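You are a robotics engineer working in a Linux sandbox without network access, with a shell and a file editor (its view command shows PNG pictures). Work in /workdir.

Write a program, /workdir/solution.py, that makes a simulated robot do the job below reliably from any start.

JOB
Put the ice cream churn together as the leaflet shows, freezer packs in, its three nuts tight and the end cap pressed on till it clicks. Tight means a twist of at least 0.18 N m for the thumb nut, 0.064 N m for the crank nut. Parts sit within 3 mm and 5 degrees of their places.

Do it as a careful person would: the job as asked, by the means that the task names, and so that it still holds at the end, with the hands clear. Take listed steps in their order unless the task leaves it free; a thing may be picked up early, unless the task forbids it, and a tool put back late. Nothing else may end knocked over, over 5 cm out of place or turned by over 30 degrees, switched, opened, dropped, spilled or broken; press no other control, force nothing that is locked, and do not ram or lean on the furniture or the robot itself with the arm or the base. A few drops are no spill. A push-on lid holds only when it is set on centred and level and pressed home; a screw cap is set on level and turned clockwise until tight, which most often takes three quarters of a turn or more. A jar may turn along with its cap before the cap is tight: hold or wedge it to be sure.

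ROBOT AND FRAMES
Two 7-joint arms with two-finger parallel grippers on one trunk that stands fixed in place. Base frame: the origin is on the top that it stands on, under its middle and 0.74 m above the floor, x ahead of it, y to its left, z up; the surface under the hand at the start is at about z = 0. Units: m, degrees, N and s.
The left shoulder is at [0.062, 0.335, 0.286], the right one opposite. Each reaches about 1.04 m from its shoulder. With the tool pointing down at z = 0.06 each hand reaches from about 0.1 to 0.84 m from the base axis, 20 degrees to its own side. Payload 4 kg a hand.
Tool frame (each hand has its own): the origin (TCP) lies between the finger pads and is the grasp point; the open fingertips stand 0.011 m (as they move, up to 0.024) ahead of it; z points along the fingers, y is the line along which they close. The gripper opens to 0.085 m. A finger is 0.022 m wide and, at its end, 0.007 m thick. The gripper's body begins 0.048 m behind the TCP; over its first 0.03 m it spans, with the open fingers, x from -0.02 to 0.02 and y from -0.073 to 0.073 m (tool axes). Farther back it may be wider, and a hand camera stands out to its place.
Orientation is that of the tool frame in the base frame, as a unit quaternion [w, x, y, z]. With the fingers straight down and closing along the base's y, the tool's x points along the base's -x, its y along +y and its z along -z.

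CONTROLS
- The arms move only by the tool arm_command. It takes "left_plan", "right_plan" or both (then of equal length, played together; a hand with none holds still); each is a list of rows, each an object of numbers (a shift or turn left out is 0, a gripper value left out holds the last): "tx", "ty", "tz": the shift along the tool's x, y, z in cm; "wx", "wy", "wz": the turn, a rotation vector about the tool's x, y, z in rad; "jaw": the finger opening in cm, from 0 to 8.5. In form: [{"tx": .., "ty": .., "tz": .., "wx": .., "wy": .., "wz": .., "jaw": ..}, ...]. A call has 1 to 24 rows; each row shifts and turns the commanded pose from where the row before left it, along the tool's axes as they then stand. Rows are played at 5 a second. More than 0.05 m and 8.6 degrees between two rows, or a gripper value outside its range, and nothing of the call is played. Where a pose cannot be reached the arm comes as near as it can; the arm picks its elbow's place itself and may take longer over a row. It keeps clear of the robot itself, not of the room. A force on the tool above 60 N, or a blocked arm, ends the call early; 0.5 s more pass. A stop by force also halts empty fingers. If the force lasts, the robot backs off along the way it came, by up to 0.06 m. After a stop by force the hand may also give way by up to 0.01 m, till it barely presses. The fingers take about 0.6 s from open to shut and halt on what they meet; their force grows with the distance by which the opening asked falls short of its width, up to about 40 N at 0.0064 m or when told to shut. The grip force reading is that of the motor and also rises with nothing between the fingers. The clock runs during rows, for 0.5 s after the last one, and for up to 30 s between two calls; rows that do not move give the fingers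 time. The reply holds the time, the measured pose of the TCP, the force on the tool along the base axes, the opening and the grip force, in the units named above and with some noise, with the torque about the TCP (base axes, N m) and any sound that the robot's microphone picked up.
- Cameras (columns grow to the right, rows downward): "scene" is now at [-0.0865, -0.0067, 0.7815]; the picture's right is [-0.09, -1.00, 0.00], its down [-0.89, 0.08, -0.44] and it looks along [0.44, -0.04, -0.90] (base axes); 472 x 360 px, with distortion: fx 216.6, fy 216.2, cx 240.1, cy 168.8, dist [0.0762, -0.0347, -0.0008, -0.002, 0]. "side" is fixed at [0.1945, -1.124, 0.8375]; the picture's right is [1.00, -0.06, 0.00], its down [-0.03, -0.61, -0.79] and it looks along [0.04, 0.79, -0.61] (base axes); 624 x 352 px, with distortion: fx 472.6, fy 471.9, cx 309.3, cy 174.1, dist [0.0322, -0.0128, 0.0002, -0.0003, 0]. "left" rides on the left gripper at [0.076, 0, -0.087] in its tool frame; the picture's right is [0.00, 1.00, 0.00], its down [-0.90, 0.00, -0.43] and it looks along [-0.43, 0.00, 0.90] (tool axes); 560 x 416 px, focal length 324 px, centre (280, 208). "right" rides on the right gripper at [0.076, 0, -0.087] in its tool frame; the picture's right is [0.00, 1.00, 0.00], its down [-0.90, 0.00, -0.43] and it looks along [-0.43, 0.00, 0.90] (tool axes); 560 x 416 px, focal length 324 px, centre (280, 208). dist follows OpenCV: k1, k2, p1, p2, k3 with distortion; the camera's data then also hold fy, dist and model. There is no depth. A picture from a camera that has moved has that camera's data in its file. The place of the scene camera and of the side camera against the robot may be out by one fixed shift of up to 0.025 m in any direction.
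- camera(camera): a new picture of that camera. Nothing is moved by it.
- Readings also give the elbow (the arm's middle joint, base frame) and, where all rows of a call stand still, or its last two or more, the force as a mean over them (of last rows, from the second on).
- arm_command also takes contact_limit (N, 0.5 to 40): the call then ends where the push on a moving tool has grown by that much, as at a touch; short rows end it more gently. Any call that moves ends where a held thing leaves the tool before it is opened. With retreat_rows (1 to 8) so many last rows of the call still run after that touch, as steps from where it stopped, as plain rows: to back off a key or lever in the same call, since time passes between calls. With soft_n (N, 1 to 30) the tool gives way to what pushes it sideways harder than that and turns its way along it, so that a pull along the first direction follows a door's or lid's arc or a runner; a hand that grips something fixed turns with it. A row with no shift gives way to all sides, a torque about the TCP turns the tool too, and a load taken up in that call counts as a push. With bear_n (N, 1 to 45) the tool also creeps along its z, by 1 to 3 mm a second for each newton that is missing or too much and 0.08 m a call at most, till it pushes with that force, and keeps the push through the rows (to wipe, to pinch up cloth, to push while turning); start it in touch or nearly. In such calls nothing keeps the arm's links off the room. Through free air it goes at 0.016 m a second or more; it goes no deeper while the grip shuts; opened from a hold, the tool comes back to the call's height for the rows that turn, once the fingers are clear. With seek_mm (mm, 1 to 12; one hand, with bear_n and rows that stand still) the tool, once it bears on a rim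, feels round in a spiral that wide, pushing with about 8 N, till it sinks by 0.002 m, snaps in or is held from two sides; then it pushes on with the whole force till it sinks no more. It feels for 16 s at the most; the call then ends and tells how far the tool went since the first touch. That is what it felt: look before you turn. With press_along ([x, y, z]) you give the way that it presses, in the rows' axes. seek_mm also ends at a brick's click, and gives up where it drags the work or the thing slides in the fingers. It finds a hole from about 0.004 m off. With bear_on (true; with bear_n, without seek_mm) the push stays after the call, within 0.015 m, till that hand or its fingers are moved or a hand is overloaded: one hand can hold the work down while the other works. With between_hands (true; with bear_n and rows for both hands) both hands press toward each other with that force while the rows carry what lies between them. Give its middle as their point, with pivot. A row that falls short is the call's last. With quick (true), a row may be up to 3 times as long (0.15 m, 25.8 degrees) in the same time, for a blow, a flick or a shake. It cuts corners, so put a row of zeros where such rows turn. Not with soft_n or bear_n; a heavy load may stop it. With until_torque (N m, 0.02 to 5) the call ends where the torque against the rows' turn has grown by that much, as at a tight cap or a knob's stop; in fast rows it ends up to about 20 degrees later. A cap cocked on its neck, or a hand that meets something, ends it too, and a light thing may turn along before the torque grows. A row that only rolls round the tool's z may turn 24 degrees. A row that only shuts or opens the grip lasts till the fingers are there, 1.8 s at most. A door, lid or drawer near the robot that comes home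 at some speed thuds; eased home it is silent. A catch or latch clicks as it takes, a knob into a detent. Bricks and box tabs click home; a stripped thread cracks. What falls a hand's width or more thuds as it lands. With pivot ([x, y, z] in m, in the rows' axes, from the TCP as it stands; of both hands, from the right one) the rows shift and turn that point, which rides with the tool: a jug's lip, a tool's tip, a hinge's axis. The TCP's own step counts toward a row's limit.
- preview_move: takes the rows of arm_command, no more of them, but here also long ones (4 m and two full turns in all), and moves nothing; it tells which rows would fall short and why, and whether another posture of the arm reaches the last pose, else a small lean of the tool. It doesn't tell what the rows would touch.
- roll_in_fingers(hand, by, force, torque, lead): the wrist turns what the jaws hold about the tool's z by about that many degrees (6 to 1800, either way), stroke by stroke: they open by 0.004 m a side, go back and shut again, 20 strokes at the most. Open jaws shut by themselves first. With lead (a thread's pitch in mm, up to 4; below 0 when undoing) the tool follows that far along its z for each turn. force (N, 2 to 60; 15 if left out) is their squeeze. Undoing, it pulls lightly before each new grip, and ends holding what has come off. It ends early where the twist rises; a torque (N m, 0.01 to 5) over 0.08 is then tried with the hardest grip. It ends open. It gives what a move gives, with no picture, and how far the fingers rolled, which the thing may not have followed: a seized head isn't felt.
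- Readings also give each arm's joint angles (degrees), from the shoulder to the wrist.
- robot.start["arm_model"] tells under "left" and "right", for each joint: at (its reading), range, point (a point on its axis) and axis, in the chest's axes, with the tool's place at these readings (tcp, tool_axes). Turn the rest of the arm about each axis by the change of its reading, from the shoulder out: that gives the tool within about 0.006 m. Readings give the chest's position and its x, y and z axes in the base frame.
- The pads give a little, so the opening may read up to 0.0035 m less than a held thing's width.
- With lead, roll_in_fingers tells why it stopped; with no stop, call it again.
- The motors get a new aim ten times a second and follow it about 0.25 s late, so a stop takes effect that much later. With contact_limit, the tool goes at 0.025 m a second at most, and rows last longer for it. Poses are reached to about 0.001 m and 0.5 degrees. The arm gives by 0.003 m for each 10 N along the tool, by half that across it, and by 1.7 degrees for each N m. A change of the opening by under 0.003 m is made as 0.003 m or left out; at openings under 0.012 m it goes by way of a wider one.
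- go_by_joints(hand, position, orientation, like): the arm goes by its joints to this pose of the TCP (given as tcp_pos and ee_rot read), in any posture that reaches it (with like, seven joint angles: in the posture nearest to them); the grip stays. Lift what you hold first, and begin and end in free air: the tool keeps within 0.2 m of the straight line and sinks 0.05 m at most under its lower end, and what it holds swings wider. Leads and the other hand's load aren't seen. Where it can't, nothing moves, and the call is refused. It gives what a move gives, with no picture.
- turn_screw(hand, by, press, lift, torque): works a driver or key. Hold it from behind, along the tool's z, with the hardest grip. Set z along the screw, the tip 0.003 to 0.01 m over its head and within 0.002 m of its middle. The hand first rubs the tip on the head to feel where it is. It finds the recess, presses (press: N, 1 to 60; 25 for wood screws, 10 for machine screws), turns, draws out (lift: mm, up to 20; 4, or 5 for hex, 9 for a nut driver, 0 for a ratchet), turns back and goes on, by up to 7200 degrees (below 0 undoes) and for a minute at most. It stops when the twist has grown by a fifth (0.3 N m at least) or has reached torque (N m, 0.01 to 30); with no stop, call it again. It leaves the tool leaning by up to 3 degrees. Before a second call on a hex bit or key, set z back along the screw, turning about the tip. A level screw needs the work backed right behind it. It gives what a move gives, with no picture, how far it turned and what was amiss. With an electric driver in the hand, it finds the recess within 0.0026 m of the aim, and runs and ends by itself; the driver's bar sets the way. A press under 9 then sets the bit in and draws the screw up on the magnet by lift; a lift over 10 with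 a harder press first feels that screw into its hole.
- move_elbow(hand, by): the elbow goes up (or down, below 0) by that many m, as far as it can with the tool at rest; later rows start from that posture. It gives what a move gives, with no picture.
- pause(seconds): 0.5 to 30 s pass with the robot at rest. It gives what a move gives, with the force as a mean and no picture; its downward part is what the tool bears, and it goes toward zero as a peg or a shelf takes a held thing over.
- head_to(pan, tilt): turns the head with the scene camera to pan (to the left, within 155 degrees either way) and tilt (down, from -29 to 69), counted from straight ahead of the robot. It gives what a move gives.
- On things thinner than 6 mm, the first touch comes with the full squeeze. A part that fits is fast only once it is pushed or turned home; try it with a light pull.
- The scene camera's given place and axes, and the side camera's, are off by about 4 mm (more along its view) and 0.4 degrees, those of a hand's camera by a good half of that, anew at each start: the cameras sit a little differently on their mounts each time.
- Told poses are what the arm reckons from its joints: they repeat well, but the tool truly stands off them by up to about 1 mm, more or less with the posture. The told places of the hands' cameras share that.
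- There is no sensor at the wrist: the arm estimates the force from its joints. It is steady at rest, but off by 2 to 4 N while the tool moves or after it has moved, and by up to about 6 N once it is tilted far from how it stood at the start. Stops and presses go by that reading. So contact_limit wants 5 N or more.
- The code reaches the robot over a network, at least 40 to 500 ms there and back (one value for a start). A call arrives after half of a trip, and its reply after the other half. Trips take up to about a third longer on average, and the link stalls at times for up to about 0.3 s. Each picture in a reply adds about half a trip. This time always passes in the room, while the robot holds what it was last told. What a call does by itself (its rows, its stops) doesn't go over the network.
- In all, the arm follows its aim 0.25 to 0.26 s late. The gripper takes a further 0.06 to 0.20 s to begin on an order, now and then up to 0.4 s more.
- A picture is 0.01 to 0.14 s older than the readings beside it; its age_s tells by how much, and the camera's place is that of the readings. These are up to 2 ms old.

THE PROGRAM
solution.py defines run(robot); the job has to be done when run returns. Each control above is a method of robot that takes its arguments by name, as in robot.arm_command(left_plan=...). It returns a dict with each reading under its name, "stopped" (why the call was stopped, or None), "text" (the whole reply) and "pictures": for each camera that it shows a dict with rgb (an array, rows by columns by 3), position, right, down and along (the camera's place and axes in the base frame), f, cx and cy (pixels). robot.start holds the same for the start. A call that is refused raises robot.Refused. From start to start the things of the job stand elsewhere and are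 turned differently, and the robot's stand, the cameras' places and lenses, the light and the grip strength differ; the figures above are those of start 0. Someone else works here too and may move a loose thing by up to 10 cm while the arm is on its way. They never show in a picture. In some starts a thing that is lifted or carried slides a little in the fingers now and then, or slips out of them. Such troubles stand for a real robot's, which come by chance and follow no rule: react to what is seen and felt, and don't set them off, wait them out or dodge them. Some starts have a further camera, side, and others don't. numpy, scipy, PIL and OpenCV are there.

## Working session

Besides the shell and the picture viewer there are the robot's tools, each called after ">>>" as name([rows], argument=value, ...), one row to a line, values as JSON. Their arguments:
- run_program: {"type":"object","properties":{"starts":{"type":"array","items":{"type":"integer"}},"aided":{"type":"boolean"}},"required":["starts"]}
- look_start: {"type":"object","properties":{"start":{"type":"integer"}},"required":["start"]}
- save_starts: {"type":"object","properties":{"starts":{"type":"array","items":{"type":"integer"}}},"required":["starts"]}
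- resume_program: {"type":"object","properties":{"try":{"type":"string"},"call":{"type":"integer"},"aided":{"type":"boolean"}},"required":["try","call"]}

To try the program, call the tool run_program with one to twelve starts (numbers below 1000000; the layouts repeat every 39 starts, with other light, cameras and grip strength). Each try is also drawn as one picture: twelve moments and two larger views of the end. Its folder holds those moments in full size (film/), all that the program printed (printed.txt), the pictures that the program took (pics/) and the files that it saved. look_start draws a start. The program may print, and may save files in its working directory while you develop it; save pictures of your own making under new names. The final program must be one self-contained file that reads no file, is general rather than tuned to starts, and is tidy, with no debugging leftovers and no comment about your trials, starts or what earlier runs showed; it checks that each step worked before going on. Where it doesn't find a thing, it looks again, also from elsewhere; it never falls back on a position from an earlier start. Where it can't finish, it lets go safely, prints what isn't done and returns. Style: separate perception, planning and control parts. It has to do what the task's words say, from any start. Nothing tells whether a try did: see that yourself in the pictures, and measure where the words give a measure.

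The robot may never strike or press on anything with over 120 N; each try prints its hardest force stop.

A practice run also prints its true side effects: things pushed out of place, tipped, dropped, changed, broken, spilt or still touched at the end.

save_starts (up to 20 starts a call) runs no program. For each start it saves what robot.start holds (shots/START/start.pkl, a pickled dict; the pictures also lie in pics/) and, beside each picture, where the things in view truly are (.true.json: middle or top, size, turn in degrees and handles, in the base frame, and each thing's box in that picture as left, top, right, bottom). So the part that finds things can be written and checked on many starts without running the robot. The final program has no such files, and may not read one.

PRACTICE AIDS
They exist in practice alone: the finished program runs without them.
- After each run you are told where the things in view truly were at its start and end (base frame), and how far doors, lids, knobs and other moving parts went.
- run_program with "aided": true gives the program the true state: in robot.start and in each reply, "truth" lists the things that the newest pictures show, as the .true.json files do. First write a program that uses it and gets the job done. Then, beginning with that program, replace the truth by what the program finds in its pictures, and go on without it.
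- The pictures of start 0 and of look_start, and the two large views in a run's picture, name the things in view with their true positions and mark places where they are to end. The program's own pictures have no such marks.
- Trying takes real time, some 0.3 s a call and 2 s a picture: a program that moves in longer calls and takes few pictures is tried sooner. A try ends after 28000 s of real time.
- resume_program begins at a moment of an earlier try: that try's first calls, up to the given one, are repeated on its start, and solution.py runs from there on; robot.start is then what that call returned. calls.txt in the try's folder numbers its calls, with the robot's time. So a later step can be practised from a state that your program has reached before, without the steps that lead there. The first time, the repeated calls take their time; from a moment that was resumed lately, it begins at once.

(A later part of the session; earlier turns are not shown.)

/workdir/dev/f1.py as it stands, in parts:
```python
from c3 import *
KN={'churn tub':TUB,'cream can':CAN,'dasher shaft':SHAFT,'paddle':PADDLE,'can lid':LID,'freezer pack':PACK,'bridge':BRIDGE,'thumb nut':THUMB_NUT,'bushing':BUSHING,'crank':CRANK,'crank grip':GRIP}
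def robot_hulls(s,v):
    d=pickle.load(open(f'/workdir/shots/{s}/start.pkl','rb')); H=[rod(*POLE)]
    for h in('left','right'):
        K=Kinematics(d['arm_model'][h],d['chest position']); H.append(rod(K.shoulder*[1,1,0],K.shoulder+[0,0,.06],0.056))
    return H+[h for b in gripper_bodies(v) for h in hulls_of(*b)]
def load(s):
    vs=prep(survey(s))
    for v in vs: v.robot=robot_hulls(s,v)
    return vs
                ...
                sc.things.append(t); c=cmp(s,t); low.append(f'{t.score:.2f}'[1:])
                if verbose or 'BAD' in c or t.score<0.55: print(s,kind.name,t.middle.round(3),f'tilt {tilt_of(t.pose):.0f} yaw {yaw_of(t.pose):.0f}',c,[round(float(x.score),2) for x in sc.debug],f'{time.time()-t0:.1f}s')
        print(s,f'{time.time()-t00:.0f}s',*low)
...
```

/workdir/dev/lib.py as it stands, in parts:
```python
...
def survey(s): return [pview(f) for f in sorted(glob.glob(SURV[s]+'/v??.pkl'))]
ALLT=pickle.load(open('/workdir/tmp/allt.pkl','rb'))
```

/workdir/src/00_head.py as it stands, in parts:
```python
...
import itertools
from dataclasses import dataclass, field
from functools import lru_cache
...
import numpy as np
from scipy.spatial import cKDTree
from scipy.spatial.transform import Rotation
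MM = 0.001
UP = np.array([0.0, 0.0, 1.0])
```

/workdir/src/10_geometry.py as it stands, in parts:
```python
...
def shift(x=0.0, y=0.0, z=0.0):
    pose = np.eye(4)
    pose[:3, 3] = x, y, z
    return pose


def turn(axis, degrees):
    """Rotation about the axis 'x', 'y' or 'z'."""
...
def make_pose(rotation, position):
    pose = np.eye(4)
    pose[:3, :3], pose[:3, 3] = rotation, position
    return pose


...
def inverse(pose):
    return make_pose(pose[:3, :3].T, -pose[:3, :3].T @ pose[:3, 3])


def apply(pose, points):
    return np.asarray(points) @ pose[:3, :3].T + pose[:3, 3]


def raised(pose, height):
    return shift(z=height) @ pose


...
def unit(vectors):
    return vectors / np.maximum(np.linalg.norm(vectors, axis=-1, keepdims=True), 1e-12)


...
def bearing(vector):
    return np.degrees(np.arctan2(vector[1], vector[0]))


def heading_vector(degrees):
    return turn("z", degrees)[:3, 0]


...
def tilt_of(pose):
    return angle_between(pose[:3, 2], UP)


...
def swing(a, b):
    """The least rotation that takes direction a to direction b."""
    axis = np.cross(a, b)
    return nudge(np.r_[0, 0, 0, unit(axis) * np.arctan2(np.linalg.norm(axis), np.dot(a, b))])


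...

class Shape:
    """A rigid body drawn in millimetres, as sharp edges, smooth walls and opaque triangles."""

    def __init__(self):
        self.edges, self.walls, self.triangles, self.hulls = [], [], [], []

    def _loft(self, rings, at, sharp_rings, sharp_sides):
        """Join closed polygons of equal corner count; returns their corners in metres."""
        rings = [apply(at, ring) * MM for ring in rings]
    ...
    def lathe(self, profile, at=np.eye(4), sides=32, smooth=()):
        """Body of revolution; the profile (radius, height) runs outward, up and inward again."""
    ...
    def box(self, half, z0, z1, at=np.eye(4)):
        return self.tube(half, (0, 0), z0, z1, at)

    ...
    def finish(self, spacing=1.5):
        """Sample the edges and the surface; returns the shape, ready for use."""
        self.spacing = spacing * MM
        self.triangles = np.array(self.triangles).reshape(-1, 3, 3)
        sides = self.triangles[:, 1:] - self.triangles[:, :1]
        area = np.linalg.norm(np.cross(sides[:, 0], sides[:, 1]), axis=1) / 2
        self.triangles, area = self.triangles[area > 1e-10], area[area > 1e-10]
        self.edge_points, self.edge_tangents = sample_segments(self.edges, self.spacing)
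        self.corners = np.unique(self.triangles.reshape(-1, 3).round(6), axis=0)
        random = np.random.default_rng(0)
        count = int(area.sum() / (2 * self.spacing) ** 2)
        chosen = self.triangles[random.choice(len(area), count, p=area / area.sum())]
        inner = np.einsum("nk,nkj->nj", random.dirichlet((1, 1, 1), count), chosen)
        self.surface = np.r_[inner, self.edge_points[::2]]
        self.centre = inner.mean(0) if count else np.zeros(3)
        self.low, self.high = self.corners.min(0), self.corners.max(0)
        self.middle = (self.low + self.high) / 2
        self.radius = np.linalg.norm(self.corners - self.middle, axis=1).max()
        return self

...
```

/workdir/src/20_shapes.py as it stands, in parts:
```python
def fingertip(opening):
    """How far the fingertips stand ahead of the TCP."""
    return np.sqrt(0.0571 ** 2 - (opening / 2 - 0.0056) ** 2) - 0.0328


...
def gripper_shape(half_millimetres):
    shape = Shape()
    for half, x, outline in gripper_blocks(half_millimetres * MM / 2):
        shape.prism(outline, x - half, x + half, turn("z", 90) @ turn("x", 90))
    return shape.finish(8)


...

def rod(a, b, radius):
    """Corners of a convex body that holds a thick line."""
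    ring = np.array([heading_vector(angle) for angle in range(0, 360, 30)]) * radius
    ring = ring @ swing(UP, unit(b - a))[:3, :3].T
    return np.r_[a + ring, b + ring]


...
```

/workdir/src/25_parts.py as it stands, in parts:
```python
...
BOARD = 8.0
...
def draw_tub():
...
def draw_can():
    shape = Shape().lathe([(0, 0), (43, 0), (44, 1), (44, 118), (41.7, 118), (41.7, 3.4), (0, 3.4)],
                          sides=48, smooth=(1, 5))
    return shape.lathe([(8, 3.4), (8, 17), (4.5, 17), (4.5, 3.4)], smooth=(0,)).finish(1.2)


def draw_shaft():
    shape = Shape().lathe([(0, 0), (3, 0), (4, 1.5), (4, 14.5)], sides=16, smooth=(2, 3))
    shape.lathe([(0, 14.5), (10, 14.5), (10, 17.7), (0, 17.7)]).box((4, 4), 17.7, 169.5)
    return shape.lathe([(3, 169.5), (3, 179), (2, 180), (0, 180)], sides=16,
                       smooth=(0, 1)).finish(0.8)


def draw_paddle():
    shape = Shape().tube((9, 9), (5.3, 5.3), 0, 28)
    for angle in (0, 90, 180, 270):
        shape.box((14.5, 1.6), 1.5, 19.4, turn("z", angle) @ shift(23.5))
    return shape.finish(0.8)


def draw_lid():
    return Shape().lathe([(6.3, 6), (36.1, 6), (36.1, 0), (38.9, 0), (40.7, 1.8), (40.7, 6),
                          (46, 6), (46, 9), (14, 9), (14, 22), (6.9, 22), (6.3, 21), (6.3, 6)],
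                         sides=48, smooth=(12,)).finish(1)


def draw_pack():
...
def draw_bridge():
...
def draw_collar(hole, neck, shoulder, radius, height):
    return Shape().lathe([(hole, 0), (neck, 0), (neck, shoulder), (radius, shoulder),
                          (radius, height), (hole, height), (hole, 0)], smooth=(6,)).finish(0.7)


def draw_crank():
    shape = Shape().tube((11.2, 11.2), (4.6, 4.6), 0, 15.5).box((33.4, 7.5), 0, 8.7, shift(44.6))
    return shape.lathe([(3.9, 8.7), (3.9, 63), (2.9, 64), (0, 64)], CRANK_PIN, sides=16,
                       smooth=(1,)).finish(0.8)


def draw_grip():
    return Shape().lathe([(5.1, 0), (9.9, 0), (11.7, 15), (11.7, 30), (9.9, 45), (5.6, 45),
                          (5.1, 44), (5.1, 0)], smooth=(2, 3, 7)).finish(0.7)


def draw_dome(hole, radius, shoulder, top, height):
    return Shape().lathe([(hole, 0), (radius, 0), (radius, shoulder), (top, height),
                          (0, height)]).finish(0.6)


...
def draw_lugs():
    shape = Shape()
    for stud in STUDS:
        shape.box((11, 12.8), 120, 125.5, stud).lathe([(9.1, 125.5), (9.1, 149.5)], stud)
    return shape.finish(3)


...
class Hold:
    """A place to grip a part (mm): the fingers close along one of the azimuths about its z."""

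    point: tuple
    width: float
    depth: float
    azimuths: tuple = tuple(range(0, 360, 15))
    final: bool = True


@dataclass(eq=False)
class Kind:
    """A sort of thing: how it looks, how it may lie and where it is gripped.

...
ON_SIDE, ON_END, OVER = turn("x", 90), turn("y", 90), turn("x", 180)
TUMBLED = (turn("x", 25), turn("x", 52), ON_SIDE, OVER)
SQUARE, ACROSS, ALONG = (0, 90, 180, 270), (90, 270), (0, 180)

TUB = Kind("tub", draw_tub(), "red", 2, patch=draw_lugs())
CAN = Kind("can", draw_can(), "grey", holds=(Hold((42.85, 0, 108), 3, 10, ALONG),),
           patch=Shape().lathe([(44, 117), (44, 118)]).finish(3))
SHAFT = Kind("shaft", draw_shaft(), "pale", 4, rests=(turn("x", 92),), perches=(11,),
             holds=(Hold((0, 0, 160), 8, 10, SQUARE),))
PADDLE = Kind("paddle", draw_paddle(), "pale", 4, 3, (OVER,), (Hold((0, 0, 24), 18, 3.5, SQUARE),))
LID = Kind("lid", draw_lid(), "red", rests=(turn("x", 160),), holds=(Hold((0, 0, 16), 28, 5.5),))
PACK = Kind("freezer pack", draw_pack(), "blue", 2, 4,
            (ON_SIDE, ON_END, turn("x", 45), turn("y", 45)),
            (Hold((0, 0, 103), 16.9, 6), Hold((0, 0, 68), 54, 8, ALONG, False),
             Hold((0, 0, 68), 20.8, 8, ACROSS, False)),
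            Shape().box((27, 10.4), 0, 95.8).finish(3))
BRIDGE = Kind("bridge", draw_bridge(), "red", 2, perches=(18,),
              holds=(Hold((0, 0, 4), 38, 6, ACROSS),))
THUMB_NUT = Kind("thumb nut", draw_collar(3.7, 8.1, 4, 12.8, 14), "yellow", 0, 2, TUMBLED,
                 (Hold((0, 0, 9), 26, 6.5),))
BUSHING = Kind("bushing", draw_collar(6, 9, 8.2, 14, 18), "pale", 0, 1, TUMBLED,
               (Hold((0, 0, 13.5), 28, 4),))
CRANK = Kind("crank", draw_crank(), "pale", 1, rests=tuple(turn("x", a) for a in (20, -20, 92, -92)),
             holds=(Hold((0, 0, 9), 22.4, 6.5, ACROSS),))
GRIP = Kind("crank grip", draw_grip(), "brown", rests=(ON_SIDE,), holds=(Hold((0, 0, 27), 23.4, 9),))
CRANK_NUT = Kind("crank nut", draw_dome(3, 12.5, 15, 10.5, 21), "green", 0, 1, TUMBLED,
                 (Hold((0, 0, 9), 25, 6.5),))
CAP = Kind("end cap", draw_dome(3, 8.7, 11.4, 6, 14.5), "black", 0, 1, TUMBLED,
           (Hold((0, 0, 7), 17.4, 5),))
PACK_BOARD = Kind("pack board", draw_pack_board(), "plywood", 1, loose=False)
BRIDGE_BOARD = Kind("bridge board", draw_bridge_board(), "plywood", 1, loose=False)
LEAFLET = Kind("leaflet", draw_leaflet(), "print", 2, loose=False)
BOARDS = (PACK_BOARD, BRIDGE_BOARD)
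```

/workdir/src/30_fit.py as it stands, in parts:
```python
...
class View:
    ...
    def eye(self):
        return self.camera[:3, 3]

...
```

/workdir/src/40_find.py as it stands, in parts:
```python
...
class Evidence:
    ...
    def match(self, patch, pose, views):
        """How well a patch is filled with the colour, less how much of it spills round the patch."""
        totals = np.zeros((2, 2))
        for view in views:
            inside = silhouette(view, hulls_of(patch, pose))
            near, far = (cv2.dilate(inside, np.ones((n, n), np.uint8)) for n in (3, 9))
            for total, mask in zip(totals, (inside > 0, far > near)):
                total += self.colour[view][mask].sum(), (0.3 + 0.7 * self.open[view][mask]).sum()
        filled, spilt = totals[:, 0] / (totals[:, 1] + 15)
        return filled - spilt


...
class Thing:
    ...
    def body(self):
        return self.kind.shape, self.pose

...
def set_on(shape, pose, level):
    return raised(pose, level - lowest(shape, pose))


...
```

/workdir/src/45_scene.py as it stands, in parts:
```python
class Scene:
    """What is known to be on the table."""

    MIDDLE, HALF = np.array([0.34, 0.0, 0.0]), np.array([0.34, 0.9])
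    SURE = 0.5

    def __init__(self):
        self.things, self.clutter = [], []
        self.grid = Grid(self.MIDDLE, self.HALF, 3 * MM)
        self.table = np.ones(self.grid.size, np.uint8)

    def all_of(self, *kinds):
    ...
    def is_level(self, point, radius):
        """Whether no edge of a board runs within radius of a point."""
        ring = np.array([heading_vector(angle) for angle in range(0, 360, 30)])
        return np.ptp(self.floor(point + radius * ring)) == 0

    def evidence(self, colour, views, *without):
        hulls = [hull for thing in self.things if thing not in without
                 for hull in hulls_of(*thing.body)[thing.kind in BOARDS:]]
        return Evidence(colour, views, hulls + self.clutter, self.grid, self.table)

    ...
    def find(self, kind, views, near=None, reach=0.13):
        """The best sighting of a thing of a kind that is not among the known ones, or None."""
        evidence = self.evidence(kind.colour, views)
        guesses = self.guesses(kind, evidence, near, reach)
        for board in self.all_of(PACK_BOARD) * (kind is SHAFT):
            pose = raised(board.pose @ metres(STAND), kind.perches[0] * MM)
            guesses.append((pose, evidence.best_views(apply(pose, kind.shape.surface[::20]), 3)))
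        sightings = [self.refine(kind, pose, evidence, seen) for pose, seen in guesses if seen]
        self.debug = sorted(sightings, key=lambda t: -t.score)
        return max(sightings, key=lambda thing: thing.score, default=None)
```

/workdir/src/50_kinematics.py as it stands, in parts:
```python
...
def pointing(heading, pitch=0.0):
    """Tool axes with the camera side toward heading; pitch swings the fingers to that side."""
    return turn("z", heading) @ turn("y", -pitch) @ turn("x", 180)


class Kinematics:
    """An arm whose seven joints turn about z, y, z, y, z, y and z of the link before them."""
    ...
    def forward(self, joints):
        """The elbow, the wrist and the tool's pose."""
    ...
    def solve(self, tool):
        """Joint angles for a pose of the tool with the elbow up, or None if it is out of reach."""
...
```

```bash
cd /workdir; python - <<'E'
p='src/40_find.py'; s=open(p).read()
s=s.replace('''                total += self.colour[view][mask].sum(), (0.3 + 0.7 * self.open[view][mask]).sum()
''','''                seen = max(self.open[view][mask].sum(), 0.5 * mask.sum())
                total += self.colour[view][mask].sum(), seen
''')
open(p,'w').write(s)
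import pickle,numpy as np,collections
A=pickle.load(open('tmp/allt.pkl','rb'))
T=collections.defaultdict(list)
for s in A:
    for x in A[s]: T[x['name']].append((x['tilt'],s,*x['centre']))
for n,v in T.items():
    a=np.array(v); print(n,'x',a[:,2].min(),a[:,2].max(),'y',a[:,3].min(),a[:,3].max(),[(int(t),int(s)) for t,s,*_ in v if t>3])
d=pickle.load(open('shots/0/start.pkl','rb'))
print(d.keys())
import sys; sys.path.insert(0,'dev')
from lib import *
K=Kinematics(d['arm_model']['left'],d['chest position']); print(K.lengths,K.shoulder,K.low,K.high)
for s in range(39):
    x=[x for x in A[s] if x['name']=='churn tub'][0]; print(s,x['centre'][:2],x['yaw'],end='; ')
E
```

```text
churn tub x 0.242 0.338 y -0.141 0.271 []
cream can x 0.365 0.501 y 0.211 0.639 [(11, 21)]
dasher shaft x 0.412 0.474 y 0.036 0.453 []
paddle x 0.179 0.51 y -0.504 0.019 [(11, 5), (12, 10), (9, 15), (10, 16), (10, 17), (13, 21), (11, 21), (9, 22), (12, 26), (13, 30), (12, 31), (11, 34), (12, 37), (10, 38)]
can lid x -0.004 0.3 y 0.126 0.549 [(8, 21), (10, 38)]
freezer pack x 0.116 0.566 y -0.072 0.657 [(90, 4), (90, 5), (90, 9), (90, 10), (41, 11), (90, 13), (90, 15), (90, 17), (11, 22), (90, 22), (90, 25), (90, 26), (90, 28), (90, 30), (90, 31), (90, 32), (90, 32), (90, 36), (90, 36), (90, 38)]
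bridge x 0.29 0.353 y -0.323 0.112 []
bushing x 0.173 0.502 y -0.547 0.102 [(53, 5), (90, 9), (53, 11), (53, 24), (53, 25), (59, 38)]
crank x 0.187 0.511 y -0.549 -0.067 [(18, 1), (90, 29)]
crank grip x 0.177 0.531 y -0.569 -0.096 [(95, 7), (95, 19), (95, 30), (95, 38)]
thumb nut x 0.028 0.285 y 0.169 0.684 [(45, 0), (14, 16), (14, 27), (14, 30)]
dict_keys(['stopped', 'text', 'time', 'left_tcp_pos', 'left_ee_rot', 'left_wrist_force', 'left_torque', 'left_width', 'left_finger_force', 'left_joint angles', 'left_elbow', 'right_tcp_pos', 'right_ee_rot', 'right_wrist_force', 'right_torque', 'right_width', 'right_finger_force', 'right_joint angles', 'right_elbow', 'chest position', 'chest axes', 'head pan, tilt', 'pictures', 'arm_model'])
[0.4208 0.3144 0.3095] [0.0624 0.335  0.2858] [-169. -120. -169.    6. -169. -113. -165.] [169. 120. 169. 141. 169. 113. 165.]
0 [0.268, -0.034] 13.0; 1 [0.278, 0.102] -89.0; 2 [0.28, -0.034] -12.0; 3 [0.294, 0.26] -83.0; 4 [0.288, -0.046] -94.0; 5 [0.28, 0.158] -93.0; 6 [0.3, -0.136] -89.0; 7 [0.289, 0.11] -90.0; 8 [0.322, -0.04] 2.0; 9 [0.247, -0.052] 174.0; 10 [0.27, -0.137] -87.0; 11 [0.329, 0.15] -177.0; 12 [0.293, 0.154] -87.0; 13 [0.268, -0.044] -163.0; 14 [0.298, 0.058] -88.0; 15 [0.244, 0.166] 177.0; 16 [0.275, 0.255] 12.0; 17 [0.242, 0.064] 171.0; 18 [0.294, -0.123] -172.0; 19 [0.314, 0.271] -4.0; 20 [0.327, -0.038] 95.0; 21 [0.299, -0.034] -93.0; 22 [0.272, -0.037] -91.0; 23 [0.314, -0.029] 174.0; 24 [0.338, 0.258] -176.0; 25 [0.293, -0.132] -91.0; 26 [0.28, -0.141] -172.0; 27 [0.282, 0.256] -95.0; 28 [0.292, -0.043] -92.0; 29 [0.253, -0.06] -4.0; 30 [0.275, -0.045] -91.0; 31 [0.331, -0.038] -90.0; 32 [0.294, -0.132] -92.0; 33 [0.292, 0.155] -93.0; 34 [0.273, -0.045] -91.0; 35 [0.255, 0.199] -91.0; 36 [0.274, -0.032] -90.0; 37 [0.28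, 0.055] -85.0; 38 [0.271, -0.042] -84.0; 
```

```bash
cd /workdir; ls runs | head -50; ls tmp | head -80; ls start0 start0/pics
```

```text
002_start1
004_start0
005_start0
006_start0
007_start0
007_start5
007_start7
007_start9
008_start2
009_start29
009_start4
010_start0
010_start1
010_start12
010_start16
010_start19
010_start21
010_start24
010_start30
010_start38
010_start5
010_start7
010_start9
a.txt
allt.pkl
b.txt
found0.pkl
found1.pkl
found12.pkl
found16.pkl
found19.pkl
found21.pkl
found24.pkl
found29.pkl
found30.pkl
found38.pkl
found4.pkl
found5.pkl
found7.pkl
found9.pkl
m.png
m2.png
scenes0.png
scenes1.png
scenes2.png
scenes3.png
start0:
pics

start0/pics:
000_left.json
000_left.png
000_right.json
000_right.png
000_scene.json
000_scene.png
000_side.json
000_side.png
```

```bash
cd /workdir; python - <<'E'
p='src/45_scene.py'; s=open(p).read()
s=s.replace("np.array([0.34, 0.0, 0.0]), np.array([0.34, 0.9])","np.array([0.29, 0.0, 0.0]), np.array([0.39, 0.9])")
open(p,'w').write(s)
import pickle,numpy as np
A=pickle.load(open('tmp/allt.pkl','rb'))
for s in A:
    for x in A[s]:
        c=np.array(x['centre'])
        r=min(np.hypot(c[0]-0.062,c[1]-sg*0.335) for sg in(1,-1))
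        if c[0]<0.13 or r<0.14: print(s,x['name'],c,x['tilt'],round(r,3))
E
```

```text
0 can lid [0.096 0.175 0.011] 0 0.164
0 thumb nut [0.183 0.318 0.011] 45 0.122
1 thumb nut [0.09  0.441 0.007] 0 0.11
3 can lid [0.061 0.479 0.011] 0 0.144
4 can lid [0.058 0.17  0.011] 0 0.165
5 can lid [0.06  0.506 0.011] 0 0.171
5 freezer pack [0.147 0.279 0.011] 90 0.102
6 thumb nut [0.041 0.183 0.007] 0 0.153
7 can lid [0.043 0.443 0.011] 0 0.11
8 can lid [0.08  0.191 0.011] 0 0.145
9 can lid [0.088 0.211 0.011] 0 0.127
10 can lid [0.048 0.126 0.011] 0 0.209
11 crank [ 0.187 -0.274  0.032] 0 0.139
11 thumb nut [0.028 0.467 0.007] 0 0.136
12 thumb nut [0.043 0.44  0.007] 0 0.107
13 thumb nut [0.172 0.346 0.007] 0 0.111
14 paddle [ 0.183 -0.356  0.022] 0 0.123
15 freezer pack [0.17  0.35  0.063] 0 0.109
15 thumb nut [0.073 0.418 0.007] 0 0.084
17 paddle [ 0.179 -0.273  0.02 ] 10 0.132
18 thumb nut [0.086 0.233 0.007] 0 0.105
19 can lid [0.038 0.498 0.011] 0 0.165
20 thumb nut [0.108 0.187 0.007] 0 0.155
21 paddle [ 0.179 -0.304  0.02 ] 13 0.121
22 thumb nut [0.028 0.205 0.007] 0 0.134
23 paddle [ 0.188 -0.343  0.022] 0 0.126
23 can lid [0.026 0.177 0.011] 0 0.162
23 thumb nut [0.177 0.35  0.007] 0 0.116
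25 bushing [ 0.18  -0.294  0.012] 53 0.125
25 thumb nut [0.115 0.235 0.007] 0 0.113
26 thumb nut [0.076 0.169 0.007] 0 0.167
27 can lid [0.084 0.513 0.011] 0 0.179
28 thumb nut [0.086 0.223 0.007] 0 0.115
30 paddle [ 0.185 -0.328  0.021] 13 0.123
30 freezer pack [0.117 0.104 0.011] 90 0.237
30 thumb nut [0.18  0.339 0.009] 14 0.118
31 paddle [ 0.182 -0.317  0.021] 12 0.121
31 can lid [0.057 0.181 0.011] 0 0.154
32 can lid [0.109 0.189 0.011] 0 0.153
32 freezer pack [0.126 0.092 0.011] 90 0.251
33 thumb nut [0.046 0.415 0.007] 0 0.082
34 thumb nut [0.141 0.246 0.007] 0 0.119
35 can lid [-0.004  0.481  0.011] 0 0.16
35 freezer pack [0.17  0.4   0.063] 0 0.126
35 thumb nut [0.126 0.59  0.007] 0 0.263
36 freezer pack [0.116 0.132 0.011] 90 0.21
36 thumb nut [0.173 0.277 0.007] 0 0.125
37 freezer pack [0.172 0.267 0.055] 0 0.129
38 thumb nut [0.19  0.342 0.015] 0 0.128
```

```bash
cd /workdir; python - <<'E'
p='src/00_head.py'; s=open(p).read()
s=s.replace("from dataclasses import dataclass, field","from dataclasses import dataclass").replace("from scipy.spatial import cKDTree","from scipy.spatial import ConvexHull, cKDTree")
open(p,'w').write(s)

p='src/10_geometry.py'; s=open(p).read()
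s=s.replace('''        self.centre = inner.mean(0) if count else np.zeros(3)
''','''        self.fine, self.coarse = thinned(self.surface, 2.5 * MM), thinned(self.surface, 10 * MM)
        self.centre = inner.mean(0) if count else np.zeros(3)
''')
s=s.replace('''class Shape:''','''def thinned(points, cell):
    """One of the points from each cube of a size."""
    return points[np.unique(np.floor(points / cell), axis=0, return_index=True)[1]]


class Shape:''')
open(p,'w').write(s)

p='src/20_shapes.py'; s=open(p).read()
i=s.index('def rod(')
s=s[:i]+'''def rod(a, b, radius, rings=2):
    """Rings of points round a thick line."""
    ring = np.array([heading_vector(angle) for angle in range(0, 360, 30)]) * radius
    ring = ring @ swing(UP, unit(b - a))[:3, :3].T
    return np.concatenate([middle + ring for middle in np.linspace(a, b, rings)])


def block(xs, ys, zs):
    return np.array(list(itertools.product(xs, ys, zs))) * MM


def hand_hulls(opening):
    """Convex pieces of a hand with its camera and wrist, in the tool frame."""
    housings = [block((30, 100), (-25, 25), (-125, -76)), block((-62, 0), (-25, 25), (-130, -82)),
                block((0, 88), (-50, 50), (-190, -140)),
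                rod(-0.078 * UP, -0.2 * UP, 0.042), rod(-0.15 * UP, -0.36 * UP, 0.052)]
    return gripper_shape(round(2 * opening / MM)).hulls + housings


POLE = rod(np.zeros(3), 0.9 * UP, 0.06, 40)
LINK_RADIUS = 0.055
'''
open(p,'w').write(s)

p='src/25_parts.py'; s=open(p).read()
s=s.replace('''    """A place to grip a part (mm): the fingers close along one of the azimuths about its z."""

    point: tuple
    width: float
    depth: float
    azimuths: tuple = tuple(range(0, 360, 15))
    final: bool = True
''','''    """A place to grip a part (mm): the fingers close along one of the azimuths about its z.

    They reach depth below the point, and may lean by up to slant when the part is fitted;
    a hold without a slant only serves to stand the part up.
    """

    point: tuple
    width: float
    depth: float
    slant: float = None
    azimuths: tuple = tuple(range(0, 360, 15))
''')
i=s.index('TUB = Kind('); j=s.index('PACK_BOARD = Kind(')
s=s[:i]+'''TUB = Kind("tub", draw_tub(), "red", 2, patch=draw_lugs())
CAN = Kind("can", draw_can(), "grey", patch=Shape().lathe([(44, 117), (44, 118)]).finish(3),
           holds=tuple(Hold(tuple(108 * UP + 42.85 * heading_vector(angle)), 4, 10, 20,
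                            (angle, angle + 180)) for angle in range(0, 360, 30)))
SHAFT = Kind("shaft", draw_shaft(), "pale", 4, rests=(turn("x", 92),), perches=(11,),
             holds=(Hold((0, 0, 155), 8, 12, 60, SQUARE),))
PADDLE = Kind("paddle", draw_paddle(), "pale", 4, 3, (OVER,),
              (Hold((0, 0, 24), 18, 3.5, 20, SQUARE),))
LID = Kind("lid", draw_lid(), "red", rests=(turn("x", 160),), holds=(Hold((0, 0, 16), 28, 5.5, 20),))
PACK = Kind("freezer pack", draw_pack(), "blue", 2, 4,
            (ON_SIDE, ON_END, turn("x", 45), turn("y", 45)),
            (Hold((0, 0, 103), 16.9, 6, 20), Hold((0, 0, 70), 54, 14, None, ALONG),
             Hold((0, 0, 70), 20.8, 14, None, ACROSS)),
            Shape().box((27, 10.4), 0, 95.8).finish(3))
BRIDGE = Kind("bridge", draw_bridge(), "red", 2, perches=(18,),
              holds=(Hold((0, 0, 4), 38, 7, 0, ACROSS),))
THUMB_NUT = Kind("thumb nut", draw_collar(3.7, 8.1, 4, 12.8, 14), "yellow", 0, 2, TUMBLED,
                 (Hold((0, 0, 9), 26, 6, 0),))
BUSHING = Kind("bushing", draw_collar(6, 9, 8.2, 14, 18), "pale", 0, 1, TUMBLED,
               (Hold((0, 0, 13.5), 28, 4, 30),))
CRANK = Kind("crank", draw_crank(), "pale", 1,
             rests=tuple(turn("x", angle) for angle in (20, -20, 92, -92)),
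             holds=(Hold((0, 0, 9), 22.4, 6.5, 30, ACROSS), Hold((70, 0, 36), 7.8, 12)))
GRIP = Kind("crank grip", draw_grip(), "brown", rests=(ON_SIDE,),
            holds=(Hold((0, 0, 27), 23.4, 11, 60),))
CRANK_NUT = Kind("crank nut", draw_dome(3, 12.5, 15, 10.5, 21), "green", 0, 1, TUMBLED,
                 (Hold((0, 0, 9), 25, 6, 0),))
CAP = Kind("end cap", draw_dome(3, 8.7, 11.4, 6, 14.5), "black", 0, 1, TUMBLED,
           (Hold((0, 0, 7), 17.4, 4.5, 0),))
'''+s[j:]
open(p,'w').write(s)

p='src/50_kinematics.py'; s=open(p).read()
s+='''
    def strain(self, joints):
        """A cost that grows near the limits of the joints."""
        margin = np.minimum(joints - self.low, self.high - joints)
        return (np.maximum(1 - margin / [20, 20, 20, 12, 20, 20, 50], 0) ** 2).sum()

    def hulls(self, joints, opening):
        """Convex pieces of the whole arm: base, upper arm, forearm and those of the hand."""
        elbow, wrist, tool = self.forward(joints)
        chain = [self.shoulder * [1, 1, 0], self.shoulder, elbow, wrist]
        links = [rod(a, b + 0.04 * unit(b - a), LINK_RADIUS, 22) for a, b in zip(chain, chain[1:])]
        return links + [apply(tool, hull) for hull in hand_hulls(opening)]
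'''
open(p,'w').write(s)
E
cat > src/55_space.py <<'E'


# ======================================================================================
# Planning: room for a hand, its load and its arm
# ======================================================================================

class Solid:
    """A union of convex bodies whose distance from points can be told."""

    FAR = 0.03

    def __init__(self, hulls):
        planes = [np.unique(ConvexHull(hull).equations.round(5), axis=0) for hull in hulls]
        self.starts = np.cumsum([0] + [len(group) for group in planes[:-1]])
        self.planes = np.concatenate(planes).astype(np.float32)
        self.corners = np.concatenate(hulls)
        self.low, self.high = self.corners.min(0) - self.FAR, self.corners.max(0) + self.FAR

    def distance(self, pose, points):
        local = apply(inverse(pose), points).astype(np.float32)
        local = local[((local > self.low) & (local < self.high)).all(1)]
        heights = self.planes[:, :3] @ local.T + self.planes[:, 3:]
        return float(np.maximum.reduceat(heights, self.starts).min(initial=self.FAR))


@lru_cache(maxsize=None)
def hand_solid(millimetres):
    return Solid(hand_hulls(millimetres * MM))


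@lru_cache(maxsize=None)
def part_solid(kind):
    return Solid([kind.shape.corners])


def scattered(hull, count=400):
    """Points on the surface of a convex body."""
    faces = hull[ConvexHull(hull).simplices]
    weights = np.random.default_rng(0).dirichlet((1, 1, 1), count)
    return np.r_[hull, np.einsum("nk,nkj->nj", weights, faces[np.arange(count) % len(faces)])]


class Space:
    """The things round an arm as points, dense near a focus, and the floor under them."""

    def __init__(self, scene, things, fixtures, focus=None):
        self.scene = scene
        groups = [*fixtures, *map(scattered, scene.clutter)]
        for thing in things:
            groups.append(apply(thing.pose, thing.kind.shape.coarse))
            if focus is not None:
                fine = apply(thing.pose, thing.kind.shape.fine)
                groups.append(fine[np.linalg.norm(fine - focus, axis=1) < 0.09])
        points = np.concatenate(groups)
        self.points = points[points[:, 2] > (BOARD + 1) * MM]
        self.tall = self.points[self.points[:, 2] > 0.2]
        if focus is not None:
            self.points = self.points[np.linalg.norm(self.points - focus, axis=1) < 0.42]

    def floor_room(self, solid, pose):
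        corners = apply(pose, solid.corners)
        corners = corners[corners[:, 2] < corners[:, 2].min() + BOARD * MM]
        around = 3 * MM * np.array([(1, 0, 0), (-1, 0, 0), (0, 1, 0), (0, -1, 0)])
        return (corners[:, 2] - self.scene.floor(corners + around[:, None])).min()

    def hand_room(self, tool, opening):
        return hand_solid(round(opening / MM)).distance(tool, self.points)

    def arm_room(self, kinematics, joints):
        """Distance of the upper arm's outer part and of the forearm from the tall things."""
        elbow, wrist, _ = kinematics.forward(joints)
        rooms = []
        for a, b in ((0.6 * kinematics.shoulder + 0.4 * elbow, elbow), (elbow, wrist)):
            along = np.clip((self.tall - a) @ (b - a) / ((b - a) @ (b - a)), 0, 1)
            rooms.append(np.linalg.norm(self.tall - a - along[:, None] * (b - a), axis=1).min())
        return min(rooms) - LINK_RADIUS

    def passable(self, kinematics, path, opening, load, room):
        """Whether the hand, the arm and a load (kind, pose in the tool frame) keep room on a path."""
        for joints in path:
            tool = kinematics.forward(joints)[2]
            bodies = [(hand_solid(round(opening / MM)), tool)]
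            if load:
                bodies.append((part_solid(load[0]), tool @ load[1]))
            if self.arm_room(kinematics, joints) < 0.005 or any(
                    min(solid.distance(pose, self.points), self.floor_room(solid, pose)) < room
                    for solid, pose in bodies):
                return False
        return True


def joint_path(start, end):
    return np.linspace(start, end, int(abs(end - start)[:6].max() / 3 + abs(end - start)[6] / 12) + 2)


def plan_route(space, kinematics, joints, target, opening, load):
    """Poses to pass on the way to a target: straight up, across by the joints, straight down.

    Returns the pose to rise to and a list of (pose, joints) to swing through, or None.
    """
    start = kinematics.forward(joints)[2]
    bearings = [bearing(pose[:3, 3] - kinematics.shoulder) for pose in (start, target)]
    detours = [[]] + [[shift(*(kinematics.shoulder * [1, 1, 0] + reach * heading_vector(angle)
                               + 0.42 * UP)) @ pointing(angle)]
                      for reach in (0.3, 0.42) for angle in (np.mean(bearings), *bearings)]
    for room, detour in itertools.product((0.02, 0.008), detours):
        for height in np.arange(min(start[2, 3], target[2, 3]), 0.5, 0.04):
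            ends = [raised(pose, max(height - pose[2, 3], 0)) for pose in (start, target)]
            stops = [kinematics.solve(pose) for pose in (ends[0], *detour, ends[1])]
            if height <= start[2, 3]:
                stops[0] = joints
            if all(stop is not None for stop in stops) and all(
                    space.passable(kinematics, joint_path(a, b), opening, load, room)
                    for a, b in zip(stops, stops[1:])):
                return ends[0], list(zip([*detour, ends[1]], stops[1:]))
    return None
E
cat > src/60_grasp.py <<'E'


# ======================================================================================
# Planning: where to grip a part and how to bring it to its place
# ======================================================================================

PITCHES = (0, 10, -10, 20, -20, 30, -30, 38, -38, 45, -45, 52, -52, 60, -60, 75, -75, 90, -90)
STANDOFF = 0.07


def grasp_pose(hold, azimuth, pitch):
    """The tool in a part's frame, set so that the pads' lowest corner is at the hold's depth."""
    side = 1 if pitch >= 0 else -1
    corner = shift(-side * 11 * MM, 0, fingertip(hold.width * MM))
    aside = -side * (11 - abs(pitch) * 19 / 90) * heading_vector(azimuth + 90)
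    point = (np.array(hold.point) + aside - hold.depth * UP) * MM
    return shift(*point) @ pointing(azimuth + 90, pitch) @ inverse(corner)


def squared(thing):
    """A thing's pose, with the y of a round one made level."""
    if thing.kind.turns or tilt_of(thing.pose) < 1:
        return thing.pose
    return thing.pose @ turn("z", bearing(thing.pose[2, :2]))


def crowding(room):
    return (max(0.012 - room, 0) / 0.004) ** 2


@dataclass
class Pick:
    """A way for an arm to grip a part that lies at a pose."""

    arm: object
    hold: Hold
    pitch: float
    part: np.ndarray
    tool: np.ndarray
    opening: float
    cost: float

    @property
    def in_hand(self):
        return inverse(self.tool) @ self.part

    @property
    def final(self):
        return self.hold.slant is not None and abs(self.pitch) <= self.hold.slant

    @property
    def standoff(self):
        return self.tool @ shift(z=-STANDOFF)


@dataclass
class Transfer:
    """A pick and the pose to which it brings the part; final if that is its place in the churn."""

    pick: Pick
    goal: np.ndarray
    final: bool
    cost: float


class Planner:
    """Chooses arms, grasps and routes in a scene."""

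    def __init__(self, scene, arms):
        self.scene, self.arms = scene, arms

    def space(self, arm, focus=None, without=(), parked=True):
        """What surrounds an arm, with the other one parked or where it now is."""
        fixtures = [POLE, arm.hulls()[0]]
        for other in self.arms:
            if other is not arm:
                hulls = other.hulls(other.parking_joints if parked else None)
                fixtures += hulls[:3] + [scattered(hull, 30) for hull in hulls[3:]]
        things = [thing for thing in self.scene.things if thing not in without]
        return Space(self.scene, things, fixtures, focus)

    def route(self, arm, target):
        space = self.space(arm, parked=False)
        return plan_route(space, arm.kinematics, arm.joints, target, arm.opening, arm.burden)

    @staticmethod
    def reach_cost(arm, space, poses):
        """The cost of an arm's postures along straight moves through poses, or None."""
        postures = [arm.kinematics.solve(pose) for pose in poses]
        if any(joints is None for joints in postures) or np.ptp(postures, axis=0).max() > 60:
            return None
        room = space.arm_room(arm.kinematics, postures[0])
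        if room < 0.008:
            return None
        travel = abs(postures[0] - arm.joints) @ [2, 1, 0, 1, 1, 1, 0.5] / 500
        return 2 * max(map(arm.kinematics.strain, postures)) + crowding(room / 3) + travel

    def picks(self, thing, final):
        """The ways to grip a thing, cheapest first; with final, only those fit for its assembly."""
        part, picks = squared(thing), []
        own = apply(part, thing.kind.shape.fine)
        for arm in self.arms:
            space = self.space(arm, apply(part, np.array(thing.kind.holds[0].point) * MM), [thing])
            for hold in thing.kind.holds:
                for azimuth, pitch in itertools.product(hold.azimuths, PITCHES):
                    pick = Pick(arm, hold, pitch, part, part @ grasp_pose(hold, azimuth, pitch), 0, 0)
                    if (pick.final or not final) and self._make_room(pick, space, own):
                        picks.append(pick)
        return sorted(picks, key=lambda pick: pick.cost)

    def _make_room(self, pick, space, own):
        """Raise a pick clear of the floor and choose its opening; False if it cannot be made."""
        hold, slope = pick.hold, 180 - tilt_of(pick.tool)
        if slope > 62 or abs(pick.tool[2, 1]) > 0.45:
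            return False
        cost = self.reach_cost(pick.arm, space, [pick.tool, pick.standoff, raised(pick.tool, 0.08)])
        if cost is None:
            return False
        shut, wide = (hand_solid(round(hold.width + extra)) for extra in (0, 14))
        lift = max(1.2 * MM - min(space.floor_room(hand, pick.tool) for hand in (shut, wide)), 0)
        if lift > 8 * MM or lift * abs(pick.part[2, 2]) > 0.6 * hold.depth * MM:
            return False
        pick.tool = raised(pick.tool, lift)
        options = []
        for extra in (14, 8):
            opening = (hold.width + extra) * MM
            room = min(space.hand_room(pick.tool @ shift(z=-back), opening)
                       for back in (0, 0.02, 0.045, STANDOFF))
            options.append((crowding(room) + (extra < 10), room, opening))
            if room > 0.008:
                break
        crowd, room, pick.opening = min(options)
        pick.cost = cost + crowd + lift / (2.5 * MM) + abs(pick.pitch) / 12 + (slope / 40) ** 2
        return room > 1.5 * MM and hand_solid(round(hold.width + 8)).distance(pick.tool, own) > 0

    def best_goal(self, arm, space, in_hand, width, goals, rise):
        """The cheapest of some poses for a held part, as (cost, pose), or None."""
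        options = []
        for index, (extra, goal) in enumerate(goals):
            tool = goal @ inverse(in_hand)
            if tilt_of(tool) > 115:
                cost = self.reach_cost(arm, space, [tool, raised(tool, rise)])
                if cost is not None:
                    options.append((cost + extra, index, tool))
        best = None
        for cost, index, tool in sorted(options):
            if best and cost > best[0]:
                break
            room = min(space.hand_room(raised(tool, up), width + 7 * MM) for up in (0, 0.02, 0.045))
            floor = space.floor_room(hand_solid(round(width / MM)), tool)
            if room > 1.5 * MM and floor > 0.5 * MM and (not best or cost + crowding(room) < best[0]):
                best = cost + crowding(room), goals[index][1]
        return best

    def _best_transfer(self, thing, picks, goals, rise, final, without=()):
        focus = apply(goals[0][1], np.array(thing.kind.holds[0].point) * MM)
        spaces = {arm: self.space(arm, focus, [thing, *without]) for arm in self.arms}
        best = None
        for pick in picks:
            if best and pick.cost > best.cost - 1:
                break
            found = self.best_goal(pick.arm, spaces[pick.arm], pick.in_hand, pick.hold.width * MM,
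                                   goals, rise)
            if found and (not best or pick.cost + found[0] < best.cost):
                best = Transfer(pick, found[1], final, pick.cost + found[0])
        return best

    def direct(self, thing, seat):
        """The best transfer of a thing straight to its seat, or None."""
        return self._best_transfer(thing, self.picks(thing, True), seat.goals(), seat.rise, True,
                                   seat.touching)

    def free_spots(self, thing):
        """Level places on which a thing may be put down, with much room and near to it."""
        scene, radius = self.scene, thing.kind.shape.radius
        points = self.space(self.arms[0], without=[thing]).points
        points = np.r_[points, self.arms[1].hulls()[0]]
        tree = cKDTree(points[points[:, 2] < 0.2, :2])
        spots = []
        for x, y in itertools.product(np.arange(0.15, 0.56, 0.02), np.arange(-0.7, 0.71, 0.02)):
            spot = np.array([x, y, 0])
            room = tree.query(spot[:2])[0] - radius
            if room > 0.025 and scene.on_table(spot, radius + 0.05) and scene.is_level(
                    spot, radius + 0.015):
                near = min(np.linalg.norm((spot - arm.kinematics.shoulder)[:2]) for arm in self.arms)
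                cost = (max(0.09 - room, 0) * 40 + 3 * np.linalg.norm(spot - thing.middle)
                        + max(0.27 - near, 0) * 30)
                spots.append((cost, spot + scene.floor(spot) * UP))
        kept = []
        for _, spot in sorted(spots, key=lambda spot: spot[0]):
            if all(np.linalg.norm(spot - other) > 0.07 for other in kept):
                kept.append(spot)
        return kept[:10]

    @staticmethod
    def poses_at(kind, spot, rest):
        """The poses, each with no extra cost, of a part that rests on a spot."""
        middle = shift(*-apply(rest, kind.shape.middle)) @ rest
        return [(0, set_on(kind.shape, shift(*spot) @ turn("z", yaw) @ middle, spot[2]))
                for yaw in range(0, 360, 20)]

    def relay(self, thing, seat):
        """The best transfer to a place on the table from which a thing is easier to take, or None."""
        picks, spots, part = self.picks(thing, False), self.free_spots(thing), squared(thing)
        for spot in spots:
            goals = self.poses_at(thing.kind, spot, np.eye(4))
            transfer = self._best_transfer(thing, picks, goals, 0.06, False)
            if transfer:
                moved, thing.pose = thing.pose, transfer.goal
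                onward, thing.pose = self.direct(thing, seat), moved
                if onward:
                    return transfer
        rests = [ON_SIDE] if tilt_of(part) > 120 else [make_pose(part[:3, :3], 0)]
        for spot, rest in itertools.product(spots, rests):
            if np.linalg.norm(spot - thing.middle) > 0.06:
                goals = self.poses_at(thing.kind, spot, rest)
                if transfer := self._best_transfer(thing, picks, goals, 0.06, False):
                    return transfer
        return None

    def transfer(self, thing, seat):
        """What to do with a thing next: bring it to its seat or, failing that, to a better spot."""
        direct = self.direct(thing, seat)
        if direct and direct.cost < 12:
            return direct
        relay = self.relay(thing, seat)
        return relay if relay and (not direct or relay.cost + 5 < direct.cost) else direct
E
python - <<'E'
p='/workdir/src/45_scene.py'; s=open(p).read()
s=s.replace('''    def evidence(self''','''    def on_table(self, point, radius):
        """Whether the table goes on for radius all round a point."""
        ring = point + radius * np.array([heading_vector(angle) for angle in range(0, 360, 45)])
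        cells = ((ring - self.grid.corner)[:, 1::-1] / self.grid.cell).astype(int)
        inside = (cells >= 0).all() and (cells < self.grid.size).all()
        return inside and self.table[tuple(cells.T)].all()

    def evidence(self''')
s=s.replace("        self.debug = sorted(sightings, key=lambda t: -t.score)\n","")
open(p,'w').write(s)
p='/workdir/dev/f1.py'; s=open(p).read()
s=s.replace("[round(float(x.score),2) for x in sc.debug]","round(t.score,2)").replace("rod(*POLE)","POLE")
open(p,'w').write(s)
E
```

```text
(no output)
```

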